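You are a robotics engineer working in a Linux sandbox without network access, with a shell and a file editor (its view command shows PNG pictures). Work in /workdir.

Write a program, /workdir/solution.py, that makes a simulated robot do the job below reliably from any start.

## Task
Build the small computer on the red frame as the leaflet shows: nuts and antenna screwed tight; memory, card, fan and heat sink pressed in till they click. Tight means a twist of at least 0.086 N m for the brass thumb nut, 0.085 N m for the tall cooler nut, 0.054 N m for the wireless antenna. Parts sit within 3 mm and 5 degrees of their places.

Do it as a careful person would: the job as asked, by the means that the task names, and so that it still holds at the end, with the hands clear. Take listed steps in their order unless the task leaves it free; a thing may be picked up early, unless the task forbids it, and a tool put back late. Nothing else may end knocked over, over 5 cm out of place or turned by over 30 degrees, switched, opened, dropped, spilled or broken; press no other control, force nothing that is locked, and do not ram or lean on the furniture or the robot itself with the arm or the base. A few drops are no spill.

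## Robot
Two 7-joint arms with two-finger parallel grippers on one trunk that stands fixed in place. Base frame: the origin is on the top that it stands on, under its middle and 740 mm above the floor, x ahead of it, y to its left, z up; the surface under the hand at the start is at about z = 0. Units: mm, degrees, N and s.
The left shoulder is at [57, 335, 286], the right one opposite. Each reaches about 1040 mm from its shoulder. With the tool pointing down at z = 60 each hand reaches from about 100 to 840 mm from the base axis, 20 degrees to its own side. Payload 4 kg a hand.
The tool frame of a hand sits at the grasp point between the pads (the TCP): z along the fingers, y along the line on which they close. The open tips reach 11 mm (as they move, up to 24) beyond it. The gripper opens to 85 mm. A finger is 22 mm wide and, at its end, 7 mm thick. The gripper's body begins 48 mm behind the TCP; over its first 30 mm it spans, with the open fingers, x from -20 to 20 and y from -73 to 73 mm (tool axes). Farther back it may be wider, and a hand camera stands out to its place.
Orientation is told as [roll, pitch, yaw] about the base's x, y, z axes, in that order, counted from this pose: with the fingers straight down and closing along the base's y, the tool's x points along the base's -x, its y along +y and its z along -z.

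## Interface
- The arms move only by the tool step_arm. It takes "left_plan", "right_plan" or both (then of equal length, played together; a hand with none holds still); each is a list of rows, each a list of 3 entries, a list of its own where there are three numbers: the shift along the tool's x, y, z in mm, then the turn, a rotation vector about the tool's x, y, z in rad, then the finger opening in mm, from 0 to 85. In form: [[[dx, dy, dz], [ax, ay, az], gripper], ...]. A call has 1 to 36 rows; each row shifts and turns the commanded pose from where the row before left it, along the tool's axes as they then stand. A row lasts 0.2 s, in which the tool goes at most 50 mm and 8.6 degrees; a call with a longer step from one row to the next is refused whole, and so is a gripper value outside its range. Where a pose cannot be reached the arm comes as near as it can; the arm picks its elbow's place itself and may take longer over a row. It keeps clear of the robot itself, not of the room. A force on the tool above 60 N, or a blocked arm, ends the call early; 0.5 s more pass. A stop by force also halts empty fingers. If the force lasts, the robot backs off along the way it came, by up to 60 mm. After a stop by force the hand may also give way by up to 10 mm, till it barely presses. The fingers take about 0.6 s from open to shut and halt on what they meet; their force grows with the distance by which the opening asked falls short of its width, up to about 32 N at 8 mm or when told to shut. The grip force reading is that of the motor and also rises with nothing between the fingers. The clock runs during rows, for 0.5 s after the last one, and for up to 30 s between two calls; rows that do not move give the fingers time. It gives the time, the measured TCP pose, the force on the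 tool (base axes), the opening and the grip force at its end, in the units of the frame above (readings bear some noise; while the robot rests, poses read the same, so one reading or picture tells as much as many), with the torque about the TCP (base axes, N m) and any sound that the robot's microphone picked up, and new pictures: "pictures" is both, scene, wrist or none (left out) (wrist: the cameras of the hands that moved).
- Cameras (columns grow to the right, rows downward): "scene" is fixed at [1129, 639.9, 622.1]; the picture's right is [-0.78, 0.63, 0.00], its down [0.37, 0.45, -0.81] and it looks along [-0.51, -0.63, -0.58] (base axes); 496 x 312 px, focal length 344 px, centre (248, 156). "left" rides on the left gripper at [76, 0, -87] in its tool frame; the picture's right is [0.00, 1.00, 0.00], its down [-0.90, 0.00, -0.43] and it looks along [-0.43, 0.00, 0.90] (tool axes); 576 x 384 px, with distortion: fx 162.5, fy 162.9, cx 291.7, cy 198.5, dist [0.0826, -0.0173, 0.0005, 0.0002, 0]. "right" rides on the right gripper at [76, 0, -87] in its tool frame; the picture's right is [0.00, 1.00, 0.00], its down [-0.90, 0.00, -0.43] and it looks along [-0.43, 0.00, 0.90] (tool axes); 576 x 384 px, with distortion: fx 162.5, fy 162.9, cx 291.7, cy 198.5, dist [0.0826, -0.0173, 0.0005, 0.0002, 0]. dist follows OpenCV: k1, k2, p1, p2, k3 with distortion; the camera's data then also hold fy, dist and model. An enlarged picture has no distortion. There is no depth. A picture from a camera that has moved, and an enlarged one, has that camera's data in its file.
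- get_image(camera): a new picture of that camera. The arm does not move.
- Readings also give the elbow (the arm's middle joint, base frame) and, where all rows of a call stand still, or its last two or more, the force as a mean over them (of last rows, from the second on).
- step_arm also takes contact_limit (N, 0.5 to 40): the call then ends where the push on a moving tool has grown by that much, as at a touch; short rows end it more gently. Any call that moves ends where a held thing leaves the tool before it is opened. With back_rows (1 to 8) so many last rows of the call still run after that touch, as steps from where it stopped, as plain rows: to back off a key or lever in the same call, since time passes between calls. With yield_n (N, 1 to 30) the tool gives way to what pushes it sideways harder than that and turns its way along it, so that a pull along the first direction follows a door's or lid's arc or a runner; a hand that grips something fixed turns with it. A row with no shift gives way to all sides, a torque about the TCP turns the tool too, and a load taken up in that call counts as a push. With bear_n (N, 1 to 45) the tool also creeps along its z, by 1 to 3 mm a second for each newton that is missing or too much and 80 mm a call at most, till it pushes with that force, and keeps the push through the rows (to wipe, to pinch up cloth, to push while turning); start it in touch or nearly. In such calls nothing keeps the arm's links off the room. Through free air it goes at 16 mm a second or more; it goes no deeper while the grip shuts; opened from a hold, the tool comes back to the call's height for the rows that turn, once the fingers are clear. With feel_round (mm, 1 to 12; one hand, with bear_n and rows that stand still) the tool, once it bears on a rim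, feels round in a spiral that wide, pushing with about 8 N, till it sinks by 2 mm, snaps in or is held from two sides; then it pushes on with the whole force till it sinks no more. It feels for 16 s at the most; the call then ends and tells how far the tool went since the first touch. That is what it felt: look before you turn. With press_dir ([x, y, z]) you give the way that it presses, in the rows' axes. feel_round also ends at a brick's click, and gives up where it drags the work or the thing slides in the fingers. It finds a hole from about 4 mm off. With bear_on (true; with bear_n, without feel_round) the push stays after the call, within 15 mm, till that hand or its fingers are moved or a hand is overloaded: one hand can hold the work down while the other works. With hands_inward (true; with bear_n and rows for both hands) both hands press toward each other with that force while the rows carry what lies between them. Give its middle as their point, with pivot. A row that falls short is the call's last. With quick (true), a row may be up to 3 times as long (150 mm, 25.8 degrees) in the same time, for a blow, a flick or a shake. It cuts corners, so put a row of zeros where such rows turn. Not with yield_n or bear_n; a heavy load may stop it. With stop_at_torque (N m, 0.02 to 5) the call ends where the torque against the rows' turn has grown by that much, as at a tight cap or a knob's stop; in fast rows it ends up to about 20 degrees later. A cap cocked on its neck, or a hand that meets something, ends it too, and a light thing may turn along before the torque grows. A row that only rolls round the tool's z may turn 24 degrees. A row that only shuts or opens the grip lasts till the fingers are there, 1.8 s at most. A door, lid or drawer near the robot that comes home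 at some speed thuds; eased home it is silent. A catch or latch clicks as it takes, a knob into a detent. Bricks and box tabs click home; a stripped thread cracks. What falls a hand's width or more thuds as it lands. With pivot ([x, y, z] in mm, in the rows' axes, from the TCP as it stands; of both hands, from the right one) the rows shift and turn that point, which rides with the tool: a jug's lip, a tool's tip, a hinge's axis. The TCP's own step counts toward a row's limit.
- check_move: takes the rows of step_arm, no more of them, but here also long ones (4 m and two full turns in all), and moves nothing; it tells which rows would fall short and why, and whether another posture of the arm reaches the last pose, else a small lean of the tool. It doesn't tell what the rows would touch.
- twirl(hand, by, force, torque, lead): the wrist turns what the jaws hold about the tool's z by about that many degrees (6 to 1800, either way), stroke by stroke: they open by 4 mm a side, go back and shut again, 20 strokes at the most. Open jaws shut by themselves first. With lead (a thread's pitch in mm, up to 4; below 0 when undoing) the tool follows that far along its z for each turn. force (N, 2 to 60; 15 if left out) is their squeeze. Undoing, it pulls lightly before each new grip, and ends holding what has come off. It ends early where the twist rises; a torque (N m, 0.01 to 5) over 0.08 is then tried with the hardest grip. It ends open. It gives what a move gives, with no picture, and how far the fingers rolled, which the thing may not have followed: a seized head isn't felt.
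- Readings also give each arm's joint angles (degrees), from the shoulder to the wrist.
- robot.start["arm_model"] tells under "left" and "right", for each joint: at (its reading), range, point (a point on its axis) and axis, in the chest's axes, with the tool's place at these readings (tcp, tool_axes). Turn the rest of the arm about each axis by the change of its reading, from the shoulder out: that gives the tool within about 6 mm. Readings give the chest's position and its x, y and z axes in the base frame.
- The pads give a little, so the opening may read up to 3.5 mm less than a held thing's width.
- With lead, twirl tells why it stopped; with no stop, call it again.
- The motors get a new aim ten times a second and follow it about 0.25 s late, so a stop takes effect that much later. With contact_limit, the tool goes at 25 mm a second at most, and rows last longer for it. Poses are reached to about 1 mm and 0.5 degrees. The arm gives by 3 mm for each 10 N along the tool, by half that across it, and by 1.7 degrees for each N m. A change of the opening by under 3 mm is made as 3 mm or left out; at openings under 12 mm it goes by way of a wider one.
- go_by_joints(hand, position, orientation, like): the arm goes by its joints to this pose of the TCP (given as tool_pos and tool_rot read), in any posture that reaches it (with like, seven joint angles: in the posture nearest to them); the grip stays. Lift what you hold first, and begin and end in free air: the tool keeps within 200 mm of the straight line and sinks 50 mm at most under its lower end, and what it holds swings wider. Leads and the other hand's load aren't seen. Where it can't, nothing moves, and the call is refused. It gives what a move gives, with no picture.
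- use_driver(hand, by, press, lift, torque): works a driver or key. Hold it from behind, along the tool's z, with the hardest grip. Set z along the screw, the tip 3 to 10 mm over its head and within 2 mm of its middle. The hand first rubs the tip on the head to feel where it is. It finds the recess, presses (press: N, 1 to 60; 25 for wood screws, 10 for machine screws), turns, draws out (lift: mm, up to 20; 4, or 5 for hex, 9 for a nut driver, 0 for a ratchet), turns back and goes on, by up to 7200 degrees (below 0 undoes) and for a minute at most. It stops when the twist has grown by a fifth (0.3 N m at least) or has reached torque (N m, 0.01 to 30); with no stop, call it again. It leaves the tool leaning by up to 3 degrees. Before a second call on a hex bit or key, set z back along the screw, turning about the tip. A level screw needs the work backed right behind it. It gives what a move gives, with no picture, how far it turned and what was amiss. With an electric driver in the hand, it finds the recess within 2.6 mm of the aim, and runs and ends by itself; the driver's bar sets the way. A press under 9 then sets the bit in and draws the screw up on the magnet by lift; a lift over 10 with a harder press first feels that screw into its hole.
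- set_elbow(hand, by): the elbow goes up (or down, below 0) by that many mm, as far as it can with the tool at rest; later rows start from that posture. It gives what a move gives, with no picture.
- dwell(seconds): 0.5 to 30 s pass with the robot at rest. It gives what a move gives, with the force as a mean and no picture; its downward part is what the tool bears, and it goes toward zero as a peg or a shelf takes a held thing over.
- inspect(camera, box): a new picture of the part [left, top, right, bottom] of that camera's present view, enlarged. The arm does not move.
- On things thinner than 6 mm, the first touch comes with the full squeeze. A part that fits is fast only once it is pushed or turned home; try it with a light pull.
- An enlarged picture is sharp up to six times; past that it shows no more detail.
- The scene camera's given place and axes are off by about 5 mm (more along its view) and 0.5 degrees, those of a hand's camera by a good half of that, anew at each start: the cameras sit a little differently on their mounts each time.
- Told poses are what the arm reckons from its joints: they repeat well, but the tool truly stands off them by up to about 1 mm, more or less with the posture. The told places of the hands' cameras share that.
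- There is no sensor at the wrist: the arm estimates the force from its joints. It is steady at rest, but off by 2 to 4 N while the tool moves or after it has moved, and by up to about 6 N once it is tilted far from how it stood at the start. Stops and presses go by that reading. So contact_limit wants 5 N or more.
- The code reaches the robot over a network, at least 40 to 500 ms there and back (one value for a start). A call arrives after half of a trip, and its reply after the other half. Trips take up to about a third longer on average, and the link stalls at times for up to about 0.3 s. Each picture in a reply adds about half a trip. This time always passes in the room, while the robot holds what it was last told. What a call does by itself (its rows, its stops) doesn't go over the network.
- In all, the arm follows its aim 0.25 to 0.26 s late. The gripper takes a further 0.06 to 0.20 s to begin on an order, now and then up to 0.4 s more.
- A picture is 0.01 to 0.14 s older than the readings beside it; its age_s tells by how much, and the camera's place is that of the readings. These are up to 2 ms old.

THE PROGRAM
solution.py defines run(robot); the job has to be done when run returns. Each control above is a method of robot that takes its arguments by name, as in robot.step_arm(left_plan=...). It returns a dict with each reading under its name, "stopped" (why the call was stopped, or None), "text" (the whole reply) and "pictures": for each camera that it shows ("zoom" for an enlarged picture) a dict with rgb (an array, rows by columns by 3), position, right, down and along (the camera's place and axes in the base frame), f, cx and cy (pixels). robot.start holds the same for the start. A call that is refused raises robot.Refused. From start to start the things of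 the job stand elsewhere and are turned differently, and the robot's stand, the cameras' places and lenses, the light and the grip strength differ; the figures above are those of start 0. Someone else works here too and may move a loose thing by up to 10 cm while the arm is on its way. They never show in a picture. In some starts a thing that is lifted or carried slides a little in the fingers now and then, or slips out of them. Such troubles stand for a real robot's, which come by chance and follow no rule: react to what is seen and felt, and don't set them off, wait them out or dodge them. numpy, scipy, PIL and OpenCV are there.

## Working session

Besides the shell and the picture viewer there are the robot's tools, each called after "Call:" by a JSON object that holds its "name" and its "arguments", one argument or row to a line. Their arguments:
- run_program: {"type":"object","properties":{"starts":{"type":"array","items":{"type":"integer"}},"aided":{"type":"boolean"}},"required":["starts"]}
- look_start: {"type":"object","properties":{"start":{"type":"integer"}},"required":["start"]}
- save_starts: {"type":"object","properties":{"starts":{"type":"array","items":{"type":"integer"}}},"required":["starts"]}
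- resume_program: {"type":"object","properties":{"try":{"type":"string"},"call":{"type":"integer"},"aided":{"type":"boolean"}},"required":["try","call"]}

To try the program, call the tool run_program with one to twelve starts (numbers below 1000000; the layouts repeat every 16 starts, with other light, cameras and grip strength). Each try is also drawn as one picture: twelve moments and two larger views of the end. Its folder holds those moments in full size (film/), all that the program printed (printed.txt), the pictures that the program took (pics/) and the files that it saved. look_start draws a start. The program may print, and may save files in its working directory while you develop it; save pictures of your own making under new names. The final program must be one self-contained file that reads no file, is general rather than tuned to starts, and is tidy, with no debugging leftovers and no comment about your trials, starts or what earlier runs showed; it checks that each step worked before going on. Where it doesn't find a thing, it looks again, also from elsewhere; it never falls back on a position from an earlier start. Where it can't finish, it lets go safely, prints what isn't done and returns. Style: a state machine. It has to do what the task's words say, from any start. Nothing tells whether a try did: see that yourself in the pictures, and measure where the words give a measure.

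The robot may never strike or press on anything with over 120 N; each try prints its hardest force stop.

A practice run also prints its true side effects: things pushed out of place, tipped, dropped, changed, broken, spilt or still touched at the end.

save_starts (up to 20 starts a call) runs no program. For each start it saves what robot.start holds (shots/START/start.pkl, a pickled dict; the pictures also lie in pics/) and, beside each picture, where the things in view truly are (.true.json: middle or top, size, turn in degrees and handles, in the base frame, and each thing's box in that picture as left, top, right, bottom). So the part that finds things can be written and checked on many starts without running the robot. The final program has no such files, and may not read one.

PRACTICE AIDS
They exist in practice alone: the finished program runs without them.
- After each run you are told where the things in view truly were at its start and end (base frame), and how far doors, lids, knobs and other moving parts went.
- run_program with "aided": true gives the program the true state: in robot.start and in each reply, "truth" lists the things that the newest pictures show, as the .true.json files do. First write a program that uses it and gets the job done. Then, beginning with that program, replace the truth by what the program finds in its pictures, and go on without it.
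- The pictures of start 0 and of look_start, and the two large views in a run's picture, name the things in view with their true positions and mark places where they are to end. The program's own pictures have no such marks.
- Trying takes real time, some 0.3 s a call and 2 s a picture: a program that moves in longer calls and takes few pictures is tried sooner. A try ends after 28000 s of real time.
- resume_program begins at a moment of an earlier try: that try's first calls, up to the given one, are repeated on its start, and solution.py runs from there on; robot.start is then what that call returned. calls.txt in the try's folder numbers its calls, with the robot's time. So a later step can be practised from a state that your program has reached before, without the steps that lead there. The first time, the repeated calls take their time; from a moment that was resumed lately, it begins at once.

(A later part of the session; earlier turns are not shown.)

```bash
cd /workdir && cat src/f_kinds.py
```

```text
# --------------------------------------------------------------------------
# The parts, the ways to hold them, and the leaflet's steps.
# --------------------------------------------------------------------------

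UPRIGHT = np.eye(4)
ON_SIDES = (turn(X, 90), turn(X, -90), turn(Y, 90), turn(Y, -90))
UPSIDE_DOWN = turn(X, 180)


@dataclass
class Grips:
    """Poses of the tool in a part's frame, with the widths that they span, the openings with which the fingers come and
    go, and how poor a hold each gives."""
    poses: np.ndarray
    widths: np.ndarray
    openings: np.ndarray
    costs: np.ndarray

    def __getitem__(self, chosen):
        chosen = np.atleast_1d(chosen)
        return Grips(self.poses[chosen], self.widths[chosen], self.openings[chosen], self.costs[chosen])

    def __len__(self):
        return len(self.poses)


def slack(width, extra=8.0):
    """The opening with which the fingers pass by a part of this width."""
    return float(np.clip(width + extra, 14, 85))


@dataclass
class Pinch:
    """Two opposite faces of a box on a part, and places between them for the finger tips."""
    axis: int
    box: tuple
    tips: tuple
    step: float = 5.0       # degrees between the tool's leans
    play: float = 8.0       # how much wider than the box the fingers open
    cost: float = 0.0

    def grips(self, shape):
        low, high = np.transpose(self.box)
        closing, width = np.eye(3)[self.axis], high[self.axis] - low[self.axis]
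        first = np.eye(3)[(self.axis + 1) % 3]
        tips = list(self.tips)
        tips.insert(self.axis, [(low + high)[self.axis] / 2])
        poses = np.array([axes_pose(tip, closing, carry(turn(closing, angle), first)) @ shift(0, 0, -tip_reach(width))
                          for tip in itertools.product(*tips) for angle in np.arange(0, 360, self.step)])

        size = np.delete(high - low, self.axis)
        counts = np.insert(np.clip(size // 1.5, 8, 40).astype(int), self.axis, 1)
        face = list(itertools.product(*(np.linspace(a, b, 2 * count + 1)[1::2] for a, b, count in zip(low, high, counts))))
        x, z = (np.float32(inverse(poses)[:, axis]) @ np.float32(np.c_[face, np.ones(len(face))]).T for axis in (0, 2))
        covered = (np.abs(x) < 11) & (np.abs(z - np.float32(tip_reach(width) - 19)) < 18.2)
        share = np.minimum(covered.mean(1) * size.prod() / min(0.8 * size.prod(), 15 * min(size.min(), 18)), 1)
        poses, share = poses[share > 0.45], share[share > 0.45]

        hand = np.vstack([points for points, _ in hand_skin(width + 1, width + 1)])
        free = ~within(poses, hand, shape.solids) & ~within(inverse(poses), shape.points[::3], hand_solids(slack(width))[6:], 3)
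        poses, share = poses[free], share[free]
        costs = self.cost + 5 * (1 - share) ** 2 + np.abs(carry(inverse(poses), shape.middle)[:, 0]) / 25
        poses = np.concatenate([poses, poses @ turn(Z, 180)])
        return poses, np.full(len(poses), width), np.full(len(poses), slack(width, self.play)), np.tile(costs, 2)


@dataclass(eq=False)
class Kind:
    name: str
    shape: Shape
    turns: int                          # in so many places round its z it looks the same; 0: in all
    pinches: tuple
    rests: tuple = (UPRIGHT,)           # the stances in which it may be put down
    levels: tuple = (MAT_TOP / 2,)      # about how high its foot may be at the start
    holder: Shape = None                # what it stands in or on at the start
    topples: bool = False               # whether it is likely to be found lying
    low: bool = False                   # whether its sides are so low that the fingers have to feel for the right height

    @cached_property
    def grips(self):
        return Grips(*(np.concatenate(column) for column in zip(*(pinch.grips(self.shape) for pinch in self.pinches))))

    @property
    def stances(self):
        """All the ways in which it can lie."""
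        sides = {0: ON_SIDES[:1], 1: ON_SIDES, 2: ON_SIDES[::2], 4: ON_SIDES[:1]}[self.turns]
        return (UPRIGHT, UPSIDE_DOWN) + sides

    def twins(self, pose, count=24):
        """The poses that can't be told from this one."""
        if self.turns:
            return np.array([pose @ turn(Z, 360 * k / self.turns) for k in range(self.turns)])
        return np.array([pose @ turn(Z, heading(pose[2]) + 360 * k / count) for k in range(count)])

    def offset(self, pose, place):
        """How far a pose is from a place: sideways, upward, and in degrees."""
        step = carry(inverse(place), carry(pose, self.shape.middle * (1, 1, 0))) - self.shape.middle * (1, 1, 0)
        angle = min(apart(twin, place)[1] for twin in self.twins(pose)) if self.turns else angle_between(pose[:3, 2], place[:3, 2])
        return np.linalg.norm(step[:2]), step[2], angle


def barrel(radius, zs, tips):
    """The pinch across a round part."""
    return Pinch(1, ((-1, 1), (-radius, radius), zs), (np.arange(-4.5, 5, 1.5), tips))


LYING = (UPRIGHT, turn(Y, 90))
ANY_WAY = (*LYING, UPSIDE_DOWN)
MOTHERBOARD = Kind('motherboard', BOARD, 1, (
    Pinch(1, (span(-2.5, 74), span(-74, 22), (1.6, 31.4)), ((0,), (11,))),), levels=(26,), holder=holder_shape(160, 130, 20, -20))
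THUMB_NUT = Kind('brass thumb nut', thumb_nut_shape(), 0, (
    barrel(7.4, (4, 16), (3.5, 5, 6.5, 8, 9.5, 11, 12.5)),
    Pinch(2, ((-4.5, 4.5), (-4.5, 4.5), (0, 16)), ((-4, 0, 4), (-4, 0, 4)), 15)),
    (*ANY_WAY, turn(Y, 115)), (0, MAT_TOP), topples=True)
HEAT_SINK = Kind('heat sink', heat_sink_shape(), 2, tuple(
    Pinch(axis, ((-11, 11), (-11, 11), (0, 17)), ((-6, -3, 0, 3, 6), (3, 5, 7, 9, 11, 13))) for axis in (0, 1)),
    (*ANY_WAY, ON_SIDES[0]))
PROCESSOR = Kind('processor', processor_shape(), 1, (
    *(Pinch(axis, ((-20, 20), (-20, 20), (0, 1.4)), ((0,), (-1.4, 4)), play=4.6) for axis in (0, 1)),
    *(Pinch(axis, ((-17.5, 17.5), (-17.5, 17.5), (1.4, 6)), ((0,), (1.9, 2.5)), cost=3) for axis in (0, 1))),
    levels=(MAT_TOP / 2, 16), holder=holder_shape(30, 30, 10, -10), low=True)
COOLER = Kind('cooler', cooler_shape(), 2, (
    Pinch(1, ((-27, 27), (-27, 27), (0, 26)), ((-12, 0, 12), (6, 10, 14, 18))),
    Pinch(2, ((-27, 27), (-27, 27), (0, 26)), ((0,), (-10, 10)), 15)))
TALL_NUT = Kind('tall cooler nut', tall_nut_shape(), 0, (barrel(7, (20.3, 36), (12, 17, 22, 24.5, 27, 30, 33)),), LYING)
FAN = Kind('fan', fan_shape(), 4, (
    Pinch(1, ((-25, 25), (-25, 25), (0, 15)), ((-8, 0, 8), (2, 4, 6, 7.5, 9, 11, 13))),
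    Pinch(2, ((-25, 25), (-25, 25), (0, 15)), ((-8, 8), (-14, 14)), 15)))
MEMORY = Kind('memory module', memory_shape(), 1, (
    Pinch(1, ((-66.5, 66.5), (-3.3, 3.3), (6, 37.2)), ((-15, 0, 15), (20, 23, 26))),
    Pinch(2, ((-64, 64), (-3, 3), (0, 37.2)), ((-45, -30, 0, 30, 45), (-2.5, 0, 2.5)))),
    ON_SIDES[:2], holder=holder_shape(143, 13, 12))
ANTENNA = Kind('antenna', antenna_shape(), 0, (barrel(6, (0, 31), (8, 12, 16, 20)),), LYING)
CARD = Kind('graphics card', card_shape(), 1, (
    Pinch(0, ((-8, 8), (-66, 66), (8, 60.7)), ((-12, 0, 12), (38, 44))),
    Pinch(2, ((-8, -2), (-41, 41), (0, 64)), ((-6, -3, 0, 4), (-32, 0, 32)))), ON_SIDES[2:], holder=holder_shape(30.5, 114, 7.3), topples=True)
DRIVE = Kind('drive', drive_shape(), 2, (
    Pinch(0, ((-3.3, 3.3), (-34.7, 34.7), (0, 99.8)), ((0,), (74, 80))),
    Pinch(1, ((-3.3, 3.3), (-34.7, 34.7), (0, 99.8)), ((-2.8, 0, 2.8), (30, 50, 74, 80)))),
    ON_SIDES[2:3], holder=holder_shape(15, 77, 14))
SUPPLY = Kind('power supply', supply_shape(), 2, (
    Pinch(1, ((-49.6, 49.6), (-27, 27), (0, 39.6)), ((-20, 0, 20), (12, 18, 26))),
    Pinch(2, ((-49.6, 49.6), (-27, 27), (0, 39.6)), ((-20, 0, 20), (-8, 8)), 15)))

# The big ones come first: what has been found is left out of the search for the rest.
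KINDS = (MOTHERBOARD, SUPPLY, CARD, DRIVE, MEMORY, COOLER, FAN, PROCESSOR, HEAT_SINK, THUMB_NUT, TALL_NUT, ANTENNA)


@dataclass
class Thread:
    pitch: float
    torque: float       # asked of the wrist, somewhat over what counts as tight
    width: float        # where the fingers turn it
    tips: float         # how far over its seat the finger tips stay
    top: float          # where the stretch that they touch ends


@dataclass
class Step:
    kind: Kind
    host: Kind          # the part that takes it; None for the frame
    seat: tuple         # its place on the host
    mouth: float        # how far over its seat it first meets the host
    rest: float = 0.0   # how far over its seat it stays before it is pressed or screwed home
    press_at: tuple = None
    thread: Thread = None
    snug: bool = False  # whether its bay leaves it next to no play lengthwise
    lean: float = 3.5   # by how many degrees it may seem to be off and still be in

    def easing(self, way):
        """Poses over the seat by which a snug part dips one end into its bay, sets it against the wall there and comes
        level. It sways all the while, so as not to come to rest on the rim."""
        sizes = np.ptp(self.kind.shape.bounds, axis=0)[:2]
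        along, tilt = way * np.eye(3)[sizes.argmax()], np.degrees(8 / sizes.max())
        across, end = np.cross(Z, along), along * sizes.max() / 2
        stages = np.array([(0, -1.5, -2.5, tilt), (17, 4.5, -2.5, tilt), (20, 4.5, 1.5, tilt), (33, 4.5, 1.5, 0), (34, 5, 0.5, 0)])
        depths, pushes, tilts = (np.interp(range(35), stages[:, 0], column) for column in stages.T[1:])
        return [shift(end + (self.mouth - depth) * Z + push * along + np.sin(k * np.pi / 2) * across) @ turn(across, tilt) @ shift(-end)
                for k, (depth, push, tilt) in enumerate(zip(depths, pushes, tilts))]


STEPS = (
    Step(MOTHERBOARD, None, (0, 0, BOARD_SEAT), 11.5),
    *(Step(THUMB_NUT, None, (x, y, BOARD_SEAT + 1.6), 9.5, 4.3, thread=Thread(0.7, 0.12, 14.8, 7.5, 16), lean=12) for x, y in POSTS[:2]),
    Step(HEAT_SINK, MOTHERBOARD, (36.2, -40, 1.9), 4.5, 1.0, press_at=(0, 0, 17)),
    Step(PROCESSOR, MOTHERBOARD, (-25, -5, 4.6), 4.0, lean=2.5),
    Step(COOLER, MOTHERBOARD, (-25, -5, 10.5), 17.0),
    *(Step(TALL_NUT, MOTHERBOARD, (x, -5, 12.8), 13.5, 4.9, thread=Thread(0.7, 0.12, 14, 25.5, 36), lean=12) for x in (15, -65)),
    Step(FAN, COOLER, (0, 0, 22.0), 4.5, 1.0, press_at=(0, 0, 15)),
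    *(Step(MEMORY, MOTHERBOARD, (-12.9, y, 2.0), 7.0, 2.5, press_at=(0, 0, 37.2)) for y in (45.9, 69.9)),
    Step(ANTENNA, MOTHERBOARD, (-30.3, -74.6, 31.6), 8.0, 3.7, thread=Thread(1.3, 0.082, 12, 14, 31), lean=12),
    Step(CARD, MOTHERBOARD, (67, -10, 2.0), 7.5, 1.2, press_at=(-5, 0, 64)),
    *(Step(DRIVE, None, (x, 148, PLATE_TOP), 20.5, snug=True) for x in (82, 42)),
    Step(SUPPLY, None, (-42, 148, PLATE_TOP), 8.0, snug=True),
)
```

```bash
cd /workdir && cat src/g_plan.py
```

```text
# --------------------------------------------------------------------------
# What stands where on the bench, and how a part gets to its seat.
# --------------------------------------------------------------------------

@dataclass(eq=False)
class Thing:
    shape: Shape
    pose: np.ndarray
    kind: Kind = None
    holder: object = None
    examined: bool = False

    @property
    def middle(self):
        return carry(self.pose, self.shape.middle)

    @property
    def corners(self):
        return carry(self.pose, box_corners(self.shape.bounds))

    @property
    def core(self):
        """A few points well inside it."""
        return np.vstack([self.middle, self.middle + 0.4 * (self.corners - self.middle)])


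@dataclass
class Bench:
    frame: Thing = None
    mat: Thing = None
    clearings: tuple = ()
    fixtures: list = field(default_factory=list)
    loose: list = field(default_factory=list)
    mounted: list = field(default_factory=list)

    def things(self, *without):
        return [thing for thing in [self.frame, *self.fixtures, *self.loose, *self.mounted] if thing and thing not in without]

    def hiding(self, *without):
        """The things as the cameras' code takes them."""
        return [(thing.shape, thing.pose) for thing in self.things(*without)]

    def host(self, step):
        return next(thing for thing in [self.frame, *self.mounted] if thing.kind is step.host)

    def seat(self, step):
        host = self.host(step).pose
        return shift(carry(host, step.seat)) @ turn(Z, heading(host[:3, 0]))

    def move_frame(self, change):
        for thing in [self.frame, *self.mounted]:
            thing.pose = change @ thing.pose

    def missing(self, kind):
        return sum(step.kind is kind for step in STEPS) - sum(thing.kind is kind for thing in self.things())

    @property
    def complete(self):
        return not any(self.missing(kind) for kind in KINDS)

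    def relief(self, *without, leeway=0):
        return Relief(self.things(*without) + [self.mat] * bool(self.mat), leeway)


class Relief:
    """How high things stand over each square millimetre of the table, with their outlines drawn in by the leeway."""

    CORNER, SIZE = np.array([100, -650]), (1300, 900)

    def __init__(self, things, leeway=0):
        self.maps = {0: np.zeros(self.SIZE, np.uint16)}     # in tenths of a millimetre
        boxes = [carry(thing.pose, box_corners(box)) for thing in things for box in thing.shape.solids]
        for corners in sorted(boxes, key=lambda corners: corners[:, 2].max()):
            outline = cv2.convexHull(((corners[:, :2] - self.CORNER) * 16).round().astype(np.int32))
            cv2.fillConvexPoly(self.maps[0], outline, float(10 * corners[:, 2].max()), shift=4)
        self.maps[0] = cv2.erode(self.maps[0], np.ones((2 * leeway + 1,) * 2, np.uint8))

    def heights(self, points, radius=0):
        """The greatest height within the radius of each point."""
        radius = round(radius)
        if radius not in self.maps:
            shape = cv2.MORPH_ELLIPSE if radius < 10 else cv2.MORPH_RECT
            self.maps[radius] = cv2.dilate(self.maps[0], cv2.getStructuringElement(shape, (2 * radius + 1,) * 2))
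        columns, rows = ((points[..., k] - self.CORNER[k] + 0.5).astype(int).clip(0, self.SIZE[1 - k] - 1) for k in range(2))
        return self.maps[radius][rows, columns] / 10

    def headroom(self, poses, groups, margin=0.0):
        """For each pose, how far its groups of points stay over all that is within the margin of them."""
        room = np.full(len(poses), np.inf)
        for points, radius in groups:
            placed = carry(poses, points)
            over = placed[..., 2] - self.heights(placed, radius + margin)
            room = np.minimum(room, over.min(1) - (radius - 1.2) / 2)
        return room

    def cramp(self, tools, grips):
        """How little room the hand has for these grips at these poses; infinite where it has none."""
        costs = np.full(len(tools), np.inf)
        for opening, width in set(zip(grips.openings, grips.widths)):
            hand, free = hand_skin(opening, width), np.flatnonzero(grips.widths == width)
            for group in ((hand[0][0][::23], 1.2), *hand[::-1]):
                free = free[self.headroom(tools[free], [group]) > 0.2]
            costs[free] = np.clip(1 - self.headroom(tools[free], hand, 2) / 1.5, 0, 1.3)
        return costs

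    def passes(self, arm, poses):
        """Whether the upper arm and the forearm stay clear."""
        elbow, wrist = arm.limbs(poses)
        points = np.array([a + share * (b - a) for a, b in ((arm.shoulder, elbow), (elbow, wrist)) for share in (0.35, 0.55, 0.75, 1)])
        return (points[..., 2] - self.heights(points, 40)).min(0) > 50


@dataclass
class Leg:
    """Where a held part goes next: to its seat, to a rest on the bench, or into the other hand."""
    end: str
    pose: np.ndarray
    grip: Grips = None


def tilts(poses, grips, most_lean=65.0, most_slant=38.0):
    """For each pose of a part and each grip, the cost of the tool's lean and of the slant of its fingers' line."""
    leans = np.degrees(np.arccos(np.clip(-poses[:, 2, :3] @ grips.poses[:, :3, 2].T, -1, 1)))
    slants = np.degrees(np.arcsin(np.abs(poses[:, 2, :3] @ grips.poses[:, :3, 1].T).clip(0, 1)))
    return np.where((leans <= most_lean) & (slants <= most_slant), (leans / 25) ** 2 + (slants / 15) ** 2, np.inf)


def strain(relief, arm, poses, grips, lift, costs, enough=np.inf, beyond=0.0):
    """Adds to such a table what the arm's reach and the room for the hand cost, from the cheapest entries on, till enough remain."""
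    rows, columns = np.nonzero(np.isfinite(costs))
    tools, table = poses[rows] @ grips.poses[columns], np.full(costs.shape, np.inf)
    costs = costs[rows, columns] + (np.where(relief.passes(arm, tools), arm.effort(tools, lift, beyond), np.inf) if arm else 0)
    order = np.argsort(costs)[:np.isfinite(costs).sum()]
    for chosen in np.array_split(order, len(order) // 150 + 1):
        table[rows[chosen], columns[chosen]] = costs[chosen] + relief.cramp(tools[chosen], grips[columns[chosen]])
        if np.isfinite(table).sum() >= enough:
            break
    return table


class Planner:
    """Weighs the ways of getting one part to its seat: in one go, by way of the bench, or from hand to hand."""

    DETOUR, MOST_LEGS = 4.0, 4
    MEETING = np.array([520.0, 0.0, 220.0])

    def __init__(self, bench, crew, part, step):
        self.bench, self.crew, self.part, self.step = bench, crew, part, step
        self.kind, self.grips = part.kind, part.kind.grips
        self.relief = bench.relief(part)
        self.memo = {}

    def bearable(self, cost, legs):
        """Whether a way of so many legs is good enough not to look for longer ones."""
        return cost < (np.inf if legs == self.MOST_LEGS else 2 + (self.DETOUR + 2) * legs)

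    def pick(self):
        """The arm that is to pick the part up, the twin of the part's pose that its grip refers to, that grip, and the
        fingers' opening. Where the part is hemmed in, they open less and may brush what is next to it."""
        for leeway in range(4):
            relief = self.bench.relief(self.part, leeway=leeway)
            for legs in range(1, self.MOST_LEGS + 1):
                cost, arm, twin, grip = self.pickup(self.part.pose, legs, relief)
                if self.bearable(cost, legs):
                    return arm, twin, grip, max(grip.openings[0] - 2 * leeway, slack(grip.widths[0], 4))
        raise Trouble('there is no way to take it to its place')

    def next_leg(self, arm, grip, doubt=0.0):
        """Where the part goes next from this grip; the doubt is added to the cost of going straight to the seat."""
        for legs in range(1, self.MOST_LEGS + 1):
            costs = {'seat': self.at_seat(arm, grip).min() + doubt, 'rest': self.by_rest(grip, legs).min(),
                     'pass': self.by_pass(arm, grip, legs)[0].min()}
            if self.bearable(min(costs.values()), legs):
                end = min(costs, key=costs.get)
                if end == 'seat':
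                    return Leg(end, self.seats[self.at_seat(arm, grip).argmin()])
                if end == 'rest':
                    return self.resting(arm, grip, self.kind.rests[self.by_rest(grip, legs).argmin()], legs - 1)
                costs, poses, takers = self.by_pass(arm, grip, legs)
                return Leg(end, poses[0, costs.argmin()], takers[costs.argmin()])
        raise Trouble('it cannot be put anywhere as it is held')

    def pickup(self, pose, legs, relief):
        """The best way of picking the part up from this pose: its cost, the arm, the pose's twin and the grip."""
        twins, ways = self.kind.twins(pose), []
        for arm in self.crew.arms:
            costs = tilts(twins, self.grips) + self.holding(arm, legs) + 0.7 * (arm is not self.crew.nearest(pose[:3, 3]))
            table = strain(relief, arm, twins, self.grips, 16, costs, 200, 7 * self.kind.low)
            twin, grip = np.unravel_index(table.argmin(), table.shape)
            ways.append((table.min(), arm, twins[twin], self.grips[grip]))
        return min(ways, key=lambda way: way[0])

    def holding(self, arm, legs):
        """The cost of getting to the seat in at most so many legs from each of the part's grips."""
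        if (arm, legs) not in self.memo:
            if legs == 1:
                costs = self.at_seat(arm, self.grips).min(0) + self.grips.costs
            else:
                costs = np.minimum(self.holding(arm, legs - 1), self.by_rest(self.grips, legs).min(0) + self.grips.costs)
                if self.passable:
                    twins = self.kind.twins(self.part.pose)
                    givers = self.shortlist(strain(self.relief, arm, twins, self.grips, 16, tilts(twins, self.grips) + self.grips.costs).min(0))
                    passed = self.by_pass(arm, self.grips[givers], legs)[0].min(1, initial=np.inf)
                    costs[givers] = np.minimum(costs[givers], passed + self.grips.costs[givers])
            self.memo[arm, legs] = costs
        return self.memo[arm, legs]

    # -- straight to the seat

    @cached_property
    def seats(self):
        """Where the part is let go: a nut on its thread, and a low part with the finger tips on the floor beside it."""
        return self.kind.twins(raised(self.bench.seat(self.step), self.step.rest if self.step.thread else 2.8 * self.kind.low))

    def at_seat(self, arm, grips):
        costs = tilts(self.seats, grips, 51 if self.step.thread else 36)
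        if self.step.press_at:
            costs += np.linalg.norm((carry(grips.poses, (0, 0, 20)) - self.step.press_at)[:, :2], axis=1) / 12
        return strain(self.relief, arm, self.seats, grips, self.step.mouth + 6, costs)

    # -- by way of the bench

    def grounded(self, grips):
        """The cost of each grip on the part when it rests on open ground, for each way in which it can."""
        if grips is not self.grips or 'grounded' not in self.memo:
            twins = [self.kind.twins(self.kind.shape.rested(stance, 0), 2) for stance in self.kind.rests]
            costs = np.array([strain(Relief([]), None, poses, grips, 0, tilts(poses, grips, most_slant=8)).min(0) for poses in twins])
            if grips is not self.grips:
                return costs
            self.memo['grounded'] = costs
        return self.memo['grounded']

    def by_rest(self, grips, legs):
        if legs == 1:
            return np.full((1, len(grips)), np.inf)
        again = np.min([(self.grounded(self.grips) + self.holding(arm, legs - 1)).min(1) for arm in self.crew.arms], 0)
        return self.grounded(grips) + again[:, None] + self.DETOUR

    def spots(self):
        """A few open places where the part could be put down, each with its cost."""
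        points, room = self.bench.clearings
        reach = self.kind.shape.radius + 6
        crowding = sum(np.clip(self.relief.heights(points[:, None] + circle(radius, 0, 24), 8) - 0.4 * radius, 0, 25).mean(1)
                       for radius in (25, 45, 70, 100, 140))
        costs = crowding / 5 + np.linalg.norm(points - self.part.middle, axis=1) / 400 + 0.5 * (points[:, 2] < MAT_TOP)
        costs[(room < reach) | (self.relief.heights(points, reach) > MAT_TOP + 1)] = np.inf
        for _ in range(10):
            if np.isfinite(costs).any():
                yield points[costs.argmin()], costs.min()
                costs[np.linalg.norm(points - points[costs.argmin()], axis=1) < 90] = np.inf

    def resting(self, arm, grip, stance, legs=0):
        """The leg that puts the part down in this stance, where it can be taken on in so many more."""
        shape, best = self.kind.shape, (np.inf, None)
        turned = np.concatenate([self.kind.twins(turn(Z, yaw) @ stance, 2) for yaw in range(0, 360, 15)])
        for spot, cost in self.spots():
            poses = np.array([shape.rested(shift(spot - carry(pose, shape.middle)) @ pose, spot[2]) for pose in turned])
            costs = cost + strain(self.relief, arm, poses, grip, 30, tilts(poses, grip, most_slant=8))[:, 0]
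            for number in np.argsort(costs)[:12:4 if stance is not UPRIGHT else 12]:
                if costs[number] < best[0]:
                    total = costs[number] + (self.pickup(poses[number], legs, self.relief)[0] if legs else 0)
                    best = min(best, (total, poses[number]), key=lambda way: way[0])
        if best[1] is None:
            raise Trouble('there is no room to put it down')
        return Leg('rest', best[1])

    # -- from hand to hand

    @property
    def passable(self):
        return self.kind.turns and self.kind.shape.radius > 22

    def shortlist(self, costs, count=30):
        """The cheapest grips that are unlike each other."""
        poses, kept = self.grips.poses, []
        free = np.isfinite(costs)
        for best in np.argsort(costs):
            if free[best] and len(kept) < count:
                kept.append(best)
                free &= (np.linalg.norm(poses[:, :3, 3] - poses[best, :3, 3], axis=1) > 9) | ((poses * poses[best])[:, :3, :3].sum((1, 2)) < 2.96)
        return np.array(kept, int)

    def by_pass(self, giver, given, legs):
        """For each given grip and each of a few for the other hand: the cost, and the pose in which the part is passed; also those few."""
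        if legs == 1 or not self.passable:
            return np.full((len(given), 1), np.inf), None, None
        taker = self.crew.other(giver)
        takers = self.shortlist(self.holding(taker, legs - 1))
        if not len(takers):
            return np.full((len(given), 1), np.inf), None, None
        taken = self.grips[takers]
        first, second = np.broadcast_arrays(given.poses[:, None], taken.poses[None])
        across = unit(second[..., :3, 2] - first[..., :3, 2] + 1e-6) * giver.side
        ahead = first[..., :3, 2] + second[..., :3, 2] + 1e-3 * first[..., :3, 0]
        ahead = unit(ahead - dot(ahead, across)[..., None] * across)
        upright = np.tile(np.eye(4), (*ahead.shape[:2], 1, 1))
        upright[..., :3, :3] = np.stack([np.cross(across, -ahead), across, -ahead], -2)
        upright[..., :3, 3] = -(upright[..., :3, :3] @ (first + second)[..., :3, 3:])[..., 0] / 2
        poses = np.array([shift(self.MEETING) @ turn(Y, -pitch) @ upright for pitch in (0, 20, 40, 60, 80)])
        costs = giver.effort(poses @ first) + taker.effort(poses @ second) + taker.effort(poses @ second @ shift(0, 0, -90))
        costs[:, angle_between(first[..., :3, 2], second[..., :3, 2]) < 75] = np.inf
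        poses, costs = np.take_along_axis(poses, costs.argmin(0)[None, ..., None, None], 0)[0], costs.min(0)
        for width in np.unique(taken.widths):
            points = np.vstack([skin(boxes, 11) for boxes in finger_solids(slack(width, 12), width)] + [skin(PALM, 16), skin(CUFF, 32)])
            for row, (pose, held) in enumerate(zip(given.poses, given.widths)):
                chosen = np.flatnonzero(np.isfinite(costs[row]) & (taken.widths == width))
                near = [within(inverse(pose) @ taken.poses[chosen], points, hand_solids(slack(held)), margin) for margin in (6, 14)]
                costs[row, chosen] += np.where(near[0], np.inf, 1.5 * near[1])
        return costs + self.holding(taker, legs - 1)[takers] + self.DETOUR, poses, taken
```

```bash
cd /workdir && cat src/i_scout.py src/h_find.py
```

```text
# --------------------------------------------------------------------------
# Moving over the bench, and keeping what is known of it true.
# --------------------------------------------------------------------------

class Crew:
    """Both arms. One works at a time, while the other waits at its side."""

    CLEARANCE = 18.0    # over what is known to stand there
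    BLIND = 140.0       # height of the TCP while something may stand where it isn't known

    def __init__(self, robot, bench):
        self.bench = bench
        self.arms = Arm(robot, 'left'), Arm(robot, 'right')

    def other(self, arm):
        return self.arms[1 - self.arms.index(arm)]

    def nearest(self, point):
        return min(self.arms, key=lambda arm: np.linalg.norm(point - arm.shoulder))

    @staticmethod
    def outline(arm, opening):
        """Points on the hand and on what it holds."""
        groups = hand_skin(float(round(max(opening, arm.opening))), float(round(min(opening, arm.opening))))
        if arm.load:
            groups += ((carry(arm.load.pose, skin([arm.load.part.shape.bounds], 12)), 6.0),)
        return groups

    def clear_over(self, arm, pose):
        """The pose, raised as far as the open hand needs."""
        room = self.bench.relief().headroom(pose[None], self.outline(arm, 85), 6)[0]
        height = max(pose[2, 3] + max(self.CLEARANCE - room, 0), 0 if self.bench.complete else self.BLIND)
        return arm.within_reach(at_height(pose, height))

    def cross(self, arm, goal, opening=None):
        """Rises as far as is needed, crosses, and comes straight down on the goal."""
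        opening = arm.asked if opening is None else opening
        relief, groups = self.bench.relief(*(hand.load.part for hand in self.arms if hand.load)), self.outline(arm, arm.opening if arm.load else opening)
        clearance = self.CLEARANCE + (0.25 * arm.load.part.shape.radius if arm.load else 0)
        for height in np.arange(90 if self.bench.complete else self.BLIND, 480, 20):
            start, end = (arm.within_reach(at_height(pose, height)) if pose[2, 3] < height else pose for pose in (arm.aim, goal))
            path = arm.sweep(start, end)
            if relief.headroom(np.array([start, *path]), groups, 22).min() > clearance:
                break
        if arm.load and apart(arm.aim, start)[0] > 5:
            arm.go(start, step=30)
        arm.go(start, opening, *path, goal, step=32 if arm.load else 46, rest=1)

    def park(self, arm):
        if apart(arm.pose, arm.rest_pose)[0] > 30:
            self.cross(arm, arm.rest_pose)

    def travel(self, arm, goal, opening=None):
        self.park(self.other(arm))
        self.cross(arm, goal, opening)


class Scout:
    """Finds things with the hands' cameras."""

    FAINT, SURE = 0.3, 0.6      # likeness, from afar
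    BORNE_OUT = 0.22            # worth, from close by
    STILL_THERE = -0.12         # worth, in a single picture that may show little of a thing

    def __init__(self, robot, crew, bench):
        self.robot, self.crew, self.bench = robot, crew, bench
        self.calibrated, self.misfits, self.rounds = [], 0, 0

    # -- the bench as a whole

    def find_frame(self):
        pictures = self.robot.start['pictures']
        frame = spot_frame([View(pictures['scene'])] + [View(pictures[arm.name]) for arm in self.crew.arms])
        for arm, y in itertools.product(self.crew.arms, (250, 0)):
            if frame is None:
                self.crew.travel(arm, arm.within_reach(arm.posed((600, y * arm.side, 330), -Z, 0)), 85)
                frame = spot_frame([arm.look([30, 0, 546, 344])])
        if frame is None:
            raise Trouble('the red frame is nowhere to be seen')
        self.bench.frame = Thing(FRAME, frame)

    def calibrate(self, arm):
        frame, views = self.bench.frame, []
        way = (frame.middle - arm.shoulder) * (1, 1, 0)
        middle = (frame.middle - unit(way) * max(np.linalg.norm(way) - 640, 0)) * (1, 1, 0)
        for roll, height, aside, back in ((90, 210, 30, 0), (0, 170, 0, 40), (-80, 140, -10, 10), (140, 150, -50, 50)):
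            position = middle + aside * arm.side * np.cross(Z, unit(way)) - back * unit(way) + (height + 10 * self.misfits) * Z
            self.crew.travel(arm, arm.within_reach(arm.posed(position, -Z, (roll - 10 * self.misfits) * arm.side), 715), 85)
            views.append(arm.look_at(frame.corners))
        pad_view = arm.look_at(carry(arm.pose, pads_shape(arm.opening).points), 5)
        starts = scattered(frame.pose, FRAME, (0,), (0,), (0,) if self.calibrated else (0, 180))
        error, pose, support = max((calibrate(start, views, pad_view) for start in starts), key=lambda result: result[2])
        if support < 0.7 - 0.04 * self.misfits:
            self.misfits += 1
            raise Trouble(f'the {arm.name} camera does not show the frame as expected')
        # Both arms are made to agree on where the frame is, and that it stands on the table.
        if not self.calibrated:
            frame.pose = shift(*pose[:2, 3], 0) @ turn(Z, heading(pose[:3, 0]))
        arm.anchor = arm.bias = frame.middle - carry(pose, FRAME.middle)
        arm.mount_error, arm.tones = error, tone_curves(views)
        self.calibrated.append(arm)

    def overview(self, arm):
        """Pictures of the arm's side of the bench, from other places each time."""
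        views = []
        for station in range(5):
            zigzag, onward = 45 * (-1) ** (station + self.rounds), 30 + 100 * station + 37 * (self.rounds % 3)
            camera = shift(self.bench.frame.middle * (1, 1, 0) + (zigzag - 50, arm.side * onward, 220))
            self.crew.travel(arm, arm.within_reach(camera @ turn(Z, 90 * arm.side) @ DOWNWARD @ shift(-55, 0, 0), 715), 85)
            views += [arm.look(box) for box in ((90, 60, 330, 220), (254, 60, 494, 220))] + [arm.look((70, 0, 514, 296))]
        return views

    def find_fixtures(self, views):
        mat, share = find_mat(self.bench.frame.pose, views)
        if share < 0.1:
            raise Trouble('the mat cannot be made out')
        leaflet, score = find_leaflet(mat, views)
        self.bench.mat, self.bench.clearings = Thing(MAT, mat), find_clearings(mat, views)
        if score > self.FAINT:
            self.bench.fixtures.append(Thing(LEAFLET, leaflet))

    def survey(self):
        views = []
        for arm in self.crew.arms:
            if arm not in self.calibrated:
                self.calibrate(arm)
            views += self.overview(arm)
        if not self.bench.mat:
            self.find_fixtures(views[2::3])
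        del views[2::3]
        self.search(views)

    def search(self, views):
        """Searches the views for all the parts that are missing."""
        bench, margin = self.bench, 110 + 60 * min(self.rounds, 3)
        region = np.transpose([bench.mat.corners.min(0) - (margin, margin - 80, 0), bench.mat.corners.max(0) + margin - 80])[:2]
        doubtful = []
        for kind in KINDS:
            wanted = bench.missing(kind)
            found = self.candidates(kind, views, region, anyhow=self.rounds > 0) if wanted else []
            sure = max([self.SURE] + [score + 0.06 for _, score in found[wanted:]])
            for pose, score in found:
                (self.add if score > sure else doubtful.append)(Thing(kind.shape, pose, kind))
            if kind is PROCESSOR and not self.rounds:
                self.find_empty_holder(CARD, views, region)
        for thing in doubtful:
            if bench.missing(thing.kind) and not self.taken(thing) and self.match(thing, self.examine(thing)) and not self.taken(thing):
                self.add(thing)
        self.rounds += 1

    def taken(self, thing):
        """Whether something else is known to be where this thing seems to be."""
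        return any(within(inverse(a.pose)[None], b.core, a.shape.solids, -0.5)[0] for other in self.bench.things(thing)
                   if other.shape is not thing.kind.holder for a, b in ((thing, other), (other, thing)))

    def add(self, thing):
        self.bench.loose.append(thing)
        if thing.kind.holder and thing.pose[2, 2] > 0.96:
            thing.pose = thing.shape.levelled(thing.pose)
            thing.holder = Thing(thing.kind.holder, thing.pose)
            self.bench.fixtures.append(thing.holder)

    def find_empty_holder(self, kind, views, region):
        poses, scores = sweep_views(Likeness(kind.holder, views, self.bench.hiding()), (UPRIGHT,), region, (MAT_TOP,), 2)
        if len(poses) and scores[0] > self.SURE:
            self.bench.fixtures.append(Thing(kind.holder, kind.holder.rested(kind.holder.levelled(poses[0]), MAT_TOP)))

    def candidates(self, kind, views, region, anyhow, without=()):
        """The likeliest places of a kind, with their scores: as it stands at the start, or anyhow and on anything."""
        others = self.bench.hiding(*without)
        searches = [(Likeness(kind.shape, views, others), kind.levels + (MAT_TOP / 2,) * (anyhow and min(kind.levels) > MAT_TOP))]
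        if anyhow:
            searches += [(Likeness(kind.shape, views, others, over=level + 10, ground='any'), (level,)) for level in (PLATE_TOP, BOARD_SEAT + 2)]
        stances = kind.stances if anyhow else (UPRIGHT, *(stance for stance in kind.rests if kind.topples and abs(stance[2, 2]) < 0.1))
        results = [sweep_views(likeness, stances, region if k == 0 else self.footprint(region), levels, kind.turns or 360)
                   for k, (likeness, levels) in enumerate(searches)]
        poses, scores = (np.concatenate(column) for column in zip(*results))
        found = []
        for best in np.argsort(-scores)[:(scores > self.FAINT).sum()]:
            middle = carry(poses[best], kind.shape.middle)
            if all(np.linalg.norm(middle - carry(pose, kind.shape.middle)) > max(kind.shape.radius / 2, 14) for pose, _ in found):
                found.append((poses[best], scores[best]))
        return found[:4]

    def footprint(self, region):
        """The part of the region that the frame covers."""
        corners = self.bench.frame.corners[:, :2]
        return np.clip(np.transpose([corners.min(0), corners.max(0)]), region[:, :1], region[:, 1:])

    # -- single things

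    def examine(self, thing, reach=25.0):
        """Two pictures of a thing and of what is within reach of it, from sides that show it well."""
        arm, rolls = self.crew.nearest(thing.middle), np.arange(-120, 121, 40)
        height = thing.corners[:, 2].max() + 35 + 0.6 * (thing.shape.radius + reach)
        poses = [arm.within_reach(arm.posed((*thing.middle[:2], height), -Z, roll) @ shift(-10, 0, 0)) for roll in rolls]
        hidden = np.array([self.hidden(thing, carry(tool, arm.MOUNT[:3, 3])) for tool in poses])
        views = []
        for _ in range(2):
            best = np.argmin(hidden + np.abs(rolls - arm.roll) / 1000)
            hidden[np.abs(rolls - rolls[best]) < 70] += 1
            self.crew.travel(arm, self.crew.clear_over(arm, poses[best]), 85)
            views.append(arm.look_at(thing.corners, reach))
        return views

    def tracer(self, thing, views):
        foot, frame = thing.shape.heights(thing.pose)[0], self.bench.frame
        on_frame = frame and within(inverse(frame.pose)[None], thing.middle[None] * (1, 1, 0) + 10 * Z, FRAME.solids[:1], 10)[0]
        return Tracer(thing.shape, views, thing.middle, self.bench.hiding(thing, thing.holder), 30, foot + 4,
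                      'any' if on_frame or foot > 10 else 'ground')

    def match(self, thing, views):
        """Brings a thing's pose up to date, if the views show it close to where it was; tells whether they do."""
        shape, kind, starts = thing.shape, thing.kind, []
        ways = np.array([turn(Z, yaw) @ over for over in (UPRIGHT, UPSIDE_DOWN) for yaw in range(0, 360 // (kind.turns or 360), 90)])
        if shape.radius < 25:
            starts = [shift(thing.middle) @ turn(Z, yaw) @ stance @ shift(-shape.middle) for yaw in range(0, 360, 20) for stance in kind.stances]
        pose, worth = settle(self.tracer(thing, views), thing.pose, ways, starts, 0.04 if kind.topples else 0.12)
        if worth < self.BORNE_OUT:
            return False
        others, fine = self.bench.hiding(thing), (0.8, 0.6, 0.5)
        pose = fit(shape, pose, views, shape.step, others, fine)[0]
        if np.abs(carry(pose, shape.landmarks) - carry(shape.levelled(pose), shape.landmarks)).max() < min(0.4 + shape.radius / 50, 1.2):
            pose = fit(shape, shape.levelled(pose), views, shape.step * (1, 1, 1, 0.01, 0.01, 1), others, fine)[0]
        if thing.holder and not thing.examined and pose[2, 2] > 0.99:
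            thing.holder.pose = pose
        thing.pose, thing.examined = pose, True
        return True

    def check_neighbours(self, part):
        """Looks closely at the tall things beside a part, which the hand has to pass."""
        for thing in self.bench.loose:
            distance = np.linalg.norm((carry(thing.pose, thing.shape.points) - part.middle)[:, :2], axis=1).min()
            if not thing.examined and distance < 75 and thing.corners[:, 2].max() > part.middle[2] + 35:
                self.match(thing, self.examine(thing))

    def locate(self, thing):
        """Looks at a loose thing closely, and round about if it is gone; tells whether it was found."""
        if self.match(thing, self.examine(thing)):
            return True
        region = thing.middle[:2, None] + (-125, 125)
        for pose, _ in self.candidates(thing.kind, self.examine(thing, 125), region, True, (thing, thing.holder))[:2]:
            thing.pose = pose
            if self.match(thing, self.examine(thing)):
                return True
        return False

    def hidden(self, thing, eye):
        """The share of a thing that others hide from this place."""
        points = thing.middle + 0.8 * (thing.corners - thing.middle)
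        return np.any([piercing(pose, shape.solids, points, eye) for shape, pose in self.bench.hiding(thing, thing.holder)], 0).mean()

    def confirm(self, thing, view, freedom=(1, 1, 0.05, 0.02, 0.02, 1), most=4, axes=np.eye(4)):
        """Corrects a thing's pose by so much at most, for the hand that took the picture; tells whether it is still there.

        The freedom tells how readily it shifts along the axes and turns about them.
        """
        if self.hidden(thing, view.eye) > 0.6:
            return True
        shape, tracer = thing.shape, self.tracer(thing, [view])
        sigma = shape.step * freedom
        trials = axes @ round_about(shape, inverse(axes) @ thing.pose[None], 30 * most, 8 * sigma)
        trials = tracer.pulled(trials, 2 * sigma, (3, 2, 1.4, 1, 0.6), axes)
        moved = np.linalg.norm(carry(trials, shape.landmarks) - carry(thing.pose, shape.landmarks), axis=2).max(1)
        worths = tracer.worth(trials) - 0.04 * np.minimum(moved, 5)
        if worths.max() < self.STILL_THERE or moved[worths.argmax()] > most:
            return False
        thing.pose = fit(shape, trials[worths.argmax()], [view], sigma, self.bench.hiding(thing), (0.8, 0.6, 0.5), axes)[0]
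        return True

    # -- what is in a hand, and where it goes

    @staticmethod
    def follow(load, view):
        """Notes how the held part has slid in the fingers since its first picture. It is likeliest to slide down, or not at all."""
        shape, before = load.part.shape, view.tool @ load.pose
        if load.marks is None:
            load.marks = marks_on(shape, before, view)
            return
        tracker = Tracker(shape, view, carry(before, shape.middle), load.marks)
        across, pads = view.tool[:3, 1], carry(view.tool, (tip_reach(load.grip.widths[0]) - 8) * Z)
        pads = axes_pose(pads, across, across[2] * across - Z + 0.2 * view.tool[:3, 2])
        slides = itertools.product((-6, -3, 0, 3, 6), np.arange(-6, 13, 1.5), shape.step[4] * np.arange(-9, 10, 3))
        trials = pads @ np.array([shift(x, 0, z) @ turn(Y, angle) for x, z, angle in slides]) @ inverse(pads) @ before
        trials = tracker.pulled(trials, shape.step * (0.1, 0.05, 1, 0.01, 0.5, 0.01), (1.6, 1.2, 0.8, 0.6, 0.4), pads)
        slides = np.abs([gap(np.eye(4), move) for move in inverse(pads) @ trials @ inverse(before) @ pads]) / shape.step
        worths = tracker.evidence(trials) - slides @ (0.06, 0, 0.01, 0, 0.02, 0) - 0.06 * np.minimum(np.linalg.norm(slides, axis=1) / 2, 1)
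        if worths.max() > 0:
            load.pose = inverse(view.tool) @ trials[worths.argmax()]
        load.part.pose = view.tool @ load.pose

    def align(self, views, point, host=None):
        """Brings the pose of the frame, with all that is on it, up to date near a point; tells whether the views bear it out."""
        bench, near = self.bench, np.arange(-5, 5.1, 0.5)
        bases = [bench.frame, *bench.mounted[:1]]
        steps = np.array(list(itertools.product(near, near, (0,), (0,), (0,), (-1.2, -0.6, 0, 0.6, 1.2))), float)
        changes, worths = jolted(np.tile(np.eye(4), (len(steps), 1, 1)), steps, point), 0
        for view in views:
            marks = np.hstack([visible_edges(thing.shape, thing.pose, view, bench.hiding(thing)) @ thing.pose[:3, :3].T
                               + [[thing.pose[:3, 3]], [0 * Z]] for thing in bases])
            tracker = Tracker(FRAME, view, point, np.float32(marks[:, ::1 + marks.shape[1] // 500]))
            worths += np.concatenate([tracker.evidence(part) for part in np.array_split(changes, 8)]) / len(views)
        best = np.argmax(worths - 0.015 * np.linalg.norm(steps, axis=1))

        def change(x):
            return nudged(shift(point), x) @ shift(-point) @ changes[best]

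        sightings = [Sighting(thing.shape, view, lambda x, thing=thing, view=view: (change(x) @ thing.pose, view.pose), bench.hiding(thing))
                     for thing in bases for view in views]
        x, support = adjust(sightings, (0.7, 0.7, 0.4, 0.002, 0.002, 0.2), (0.9, 0.7, 0.5))
        if support < 0.45:
            return False
        bench.move_frame(change(x))
        if host and host not in bases:
            host.pose = fit(host.shape, host.pose, views, (0.5, 0.5, 0.02, 0.002, 0.002, 0.7), bench.hiding(host), (1, 0.7, 0.5))[0]
        return True

    def check_frame(self, arm):
        """Looks at the whole frame, and searches for it if it has been moved."""
        frame, near = self.bench.frame, range(-110, 111, 10)
        self.crew.travel(arm, arm.within_reach(arm.posed(frame.middle + (-30, 0, 210), -Z, 90 * arm.side), 715))
        views = [arm.look_at(frame.corners, 70)]
        if not self.align(views, frame.middle):
            poses = scattered(frame.pose, FRAME, near, near, range(-20, 21, 5))
            self.bench.move_frame(likeliest(Likeness(FRAME, views), poses, (6, 6, 0, 0, 0, 2), 7)[0] @ inverse(frame.pose))
            if not self.align(views, frame.middle):
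                raise Trouble('the frame cannot be made out')


# --------------------------------------------------------------------------
# Finding the frame, the mat and the leaflet, and where the hands' cameras truly sit.
# --------------------------------------------------------------------------

def likeliest(likeness, poses, sigma, blur):
    """The best pose that can be reached from the best of these, and its score."""
    poses = np.array(poses)
    poses = distinct(poses, likeness(poses, blur, stride=2), likeness.shape, 2 * blur, 2, 2)
    poses, scores = climb(likeness, poses, np.array(sigma, float), np.geomspace(blur, 1.5, 7))
    return poses[0], scores[0]


def scattered(pose, shape, xs, ys, yaws, zs=(0,)):
    """The pose, shifted by all of these and turned about the shape's middle."""
    steps = np.array(list(itertools.product(xs, ys, zs, (0,), (0,), yaws)), float)
    return list(jolted(np.tile(pose, (len(steps), 1, 1)), steps, shape.middle))


def spot_frame(views):
    """The frame's rough pose from wide pictures, or None."""
    poses, near = [], range(-45, 46, 15)
    for view in views:
        _, _, stats, middles = cv2.connectedComponentsWithStats((tint_map(view.hsv, 'red') > 128).astype(np.uint8))
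        for point, pixels in zip(view.on_level(middles[1:], PLATE_TOP), stats[1:, cv2.CC_STAT_AREA]):
            if 12000 < pixels / view.scale(point) ** 2 < 90000:
                poses += scattered(shift((point - FRAME.middle) * (1, 1, 0)), FRAME, near, near, range(0, 360, 10))
    if not poses:
        return None
    pose, score = likeliest(Likeness(FRAME, views), poses, (10, 10, 0, 0, 0, 4), 10)
    return pose if score > 0.3 else None


def calibrate(frame, views, pad_view):
    """Fits a camera's mounting to the frame, seen from several sides, and to the finger pads.

    Returns the mounting's error, the frame's pose and the share of supported edges.
    """
    near, seen = range(-20, 21, 10), []
    for view in views:
        pose = likeliest(Likeness(FRAME, [view]), scattered(frame, FRAME, near, near, (-4, 0, 4), near), (5, 5, 5, 0, 0, 2), 6)[0]
        seen.append(fit(FRAME, pose, [view], (9, 9, 9, 0.4, 0.4, 3), reaches=(6, 5, 4, 3, 2, 1.5))[0])
    # A first guess: the shift of the camera by which all views have the frame in one place on the table.
    slopes = np.vstack([np.c_[-view.told[:3, :3], np.eye(3, 2)] for view in views])
    x = np.linalg.lstsq(slopes, (carry(np.array(seen), FRAME.middle) - FRAME.middle * Z).ravel(), rcond=None)[0]
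    error, support = shift(x[:3]), 0.0
    frame = shift(*x[3:], 0) @ turn(Z, heading(np.median(seen, 0)[:3, 0])) @ shift(-FRAME.middle * (1, 1, 0))
    for pad_views, height, reaches in (((), 0.1, (4, 3, 2.5, 2, 1.5, 1)), ((pad_view,), 1.0, (1.5, 1.2, 1, 0.7, 0.5, 0.4))):
        sightings = [Sighting(FRAME, view, lambda x, view=view: (nudged(frame, x[6:]), view.told @ nudged(error, x)))
                     for view in views]
        sightings += [Sighting(pads_shape(view.opening), view, lambda x, view=view: (view.tool, view.told @ nudged(error, x)),
                               fingers=False) for view in pad_views]
        x, support = adjust(sightings, (3, 3, 6, 0.4, 0.4, 0.4, 5, 5, height, 0.1, 0.1, 1), reaches)
        error, frame = nudged(error, x), nudged(frame, x[6:])
    return error, frame, support


def ground_maps(pose, views, pitch):
    """A grid on the table round the pose, with maps of how well the views show mat at its points, and wood."""
    grid = carry(pose, np.stack(np.broadcast_arrays(*np.ogrid[-320:321:pitch, -640:641:pitch], MAT_TOP / 2), -1))
    shown, seen = np.zeros((2, *grid.shape[:2])), 0.1
    for view in views:
        pixels = view.project(grid)
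        weight = view.holds(pixels) * (view.eye[2] / np.linalg.norm(grid - view.eye, axis=-1)) ** 6
        shown += [weight * sample(tint_map(view.hsv, name), pixels) / 255 for name in ('mat', 'wood')]
        seen += weight
    return grid, shown / seen


def find_mat(frame, views):
    """The pose of the mat that the frame stands on, and the share of it that shows."""
    found, cells = [], tuple(np.ptp(MAT.bounds, axis=0)[1::-1].astype(int) // 8)
    for yaw in range(-12, 13, 2):
        pose = shift(carry(frame, FRAME.middle * (1, 1, 0))) @ turn(Z, heading(frame[:3, 0]) + yaw)
        grid, (mat, wood) = ground_maps(pose, views, 8)
        shares = cv2.blur(mat - wood, cells, borderType=cv2.BORDER_CONSTANT)
        pose[:2, 3] = grid.reshape(-1, 3)[shares.argmax(), :2]
        found.append((shares.max(), pose))
    share, pose = max(found, key=lambda item: item[0])
    return fit(MAT, pose, views, (6, 6, 0.1, 0.02, 0.02, 1), reaches=(12, 9, 6, 4, 3, 2))[0], share


def find_clearings(mat, views):
    """Points on the bare mat and on the table on the robot's side of it, and how far the ground is bare round each."""
    grid, maps = ground_maps(mat, views, 4)
    x, y, _ = np.moveaxis(carry(inverse(mat), grid), -1, 0)
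    on_mat, before = ((np.abs(y) < MAT.bounds[1, 1]) & side for side in (np.abs(x) < MAT.bounds[1, 0], x < MAT.bounds[0, 0]))
    room = sum(4 * cv2.distanceTransform(np.uint8(where & (shows > 0.3)), cv2.DIST_L2, 5) for where, shows in zip((on_mat, before), maps))
    grid[..., 2] = MAT_TOP * on_mat
    chosen = ((room > 12) & (x > MAT.bounds[0, 0] - 90))[::3, ::3]
    return grid[::3, ::3][chosen], room[::3, ::3][chosen]


def find_leaflet(mat, views):
    """The pose of the leaflet, which stands between the mat and the robot, and its score."""
    poses = scattered(shift(mat[:3, 3]), LEAFLET_MARGIN, range(-400, -159, 12), range(-360, 361, 24), range(-20, 21, 5))
    return likeliest(Likeness(LEAFLET_MARGIN, views, ground='wood'), poses, (8, 20, 0, 0, 0, 3), 8)
```

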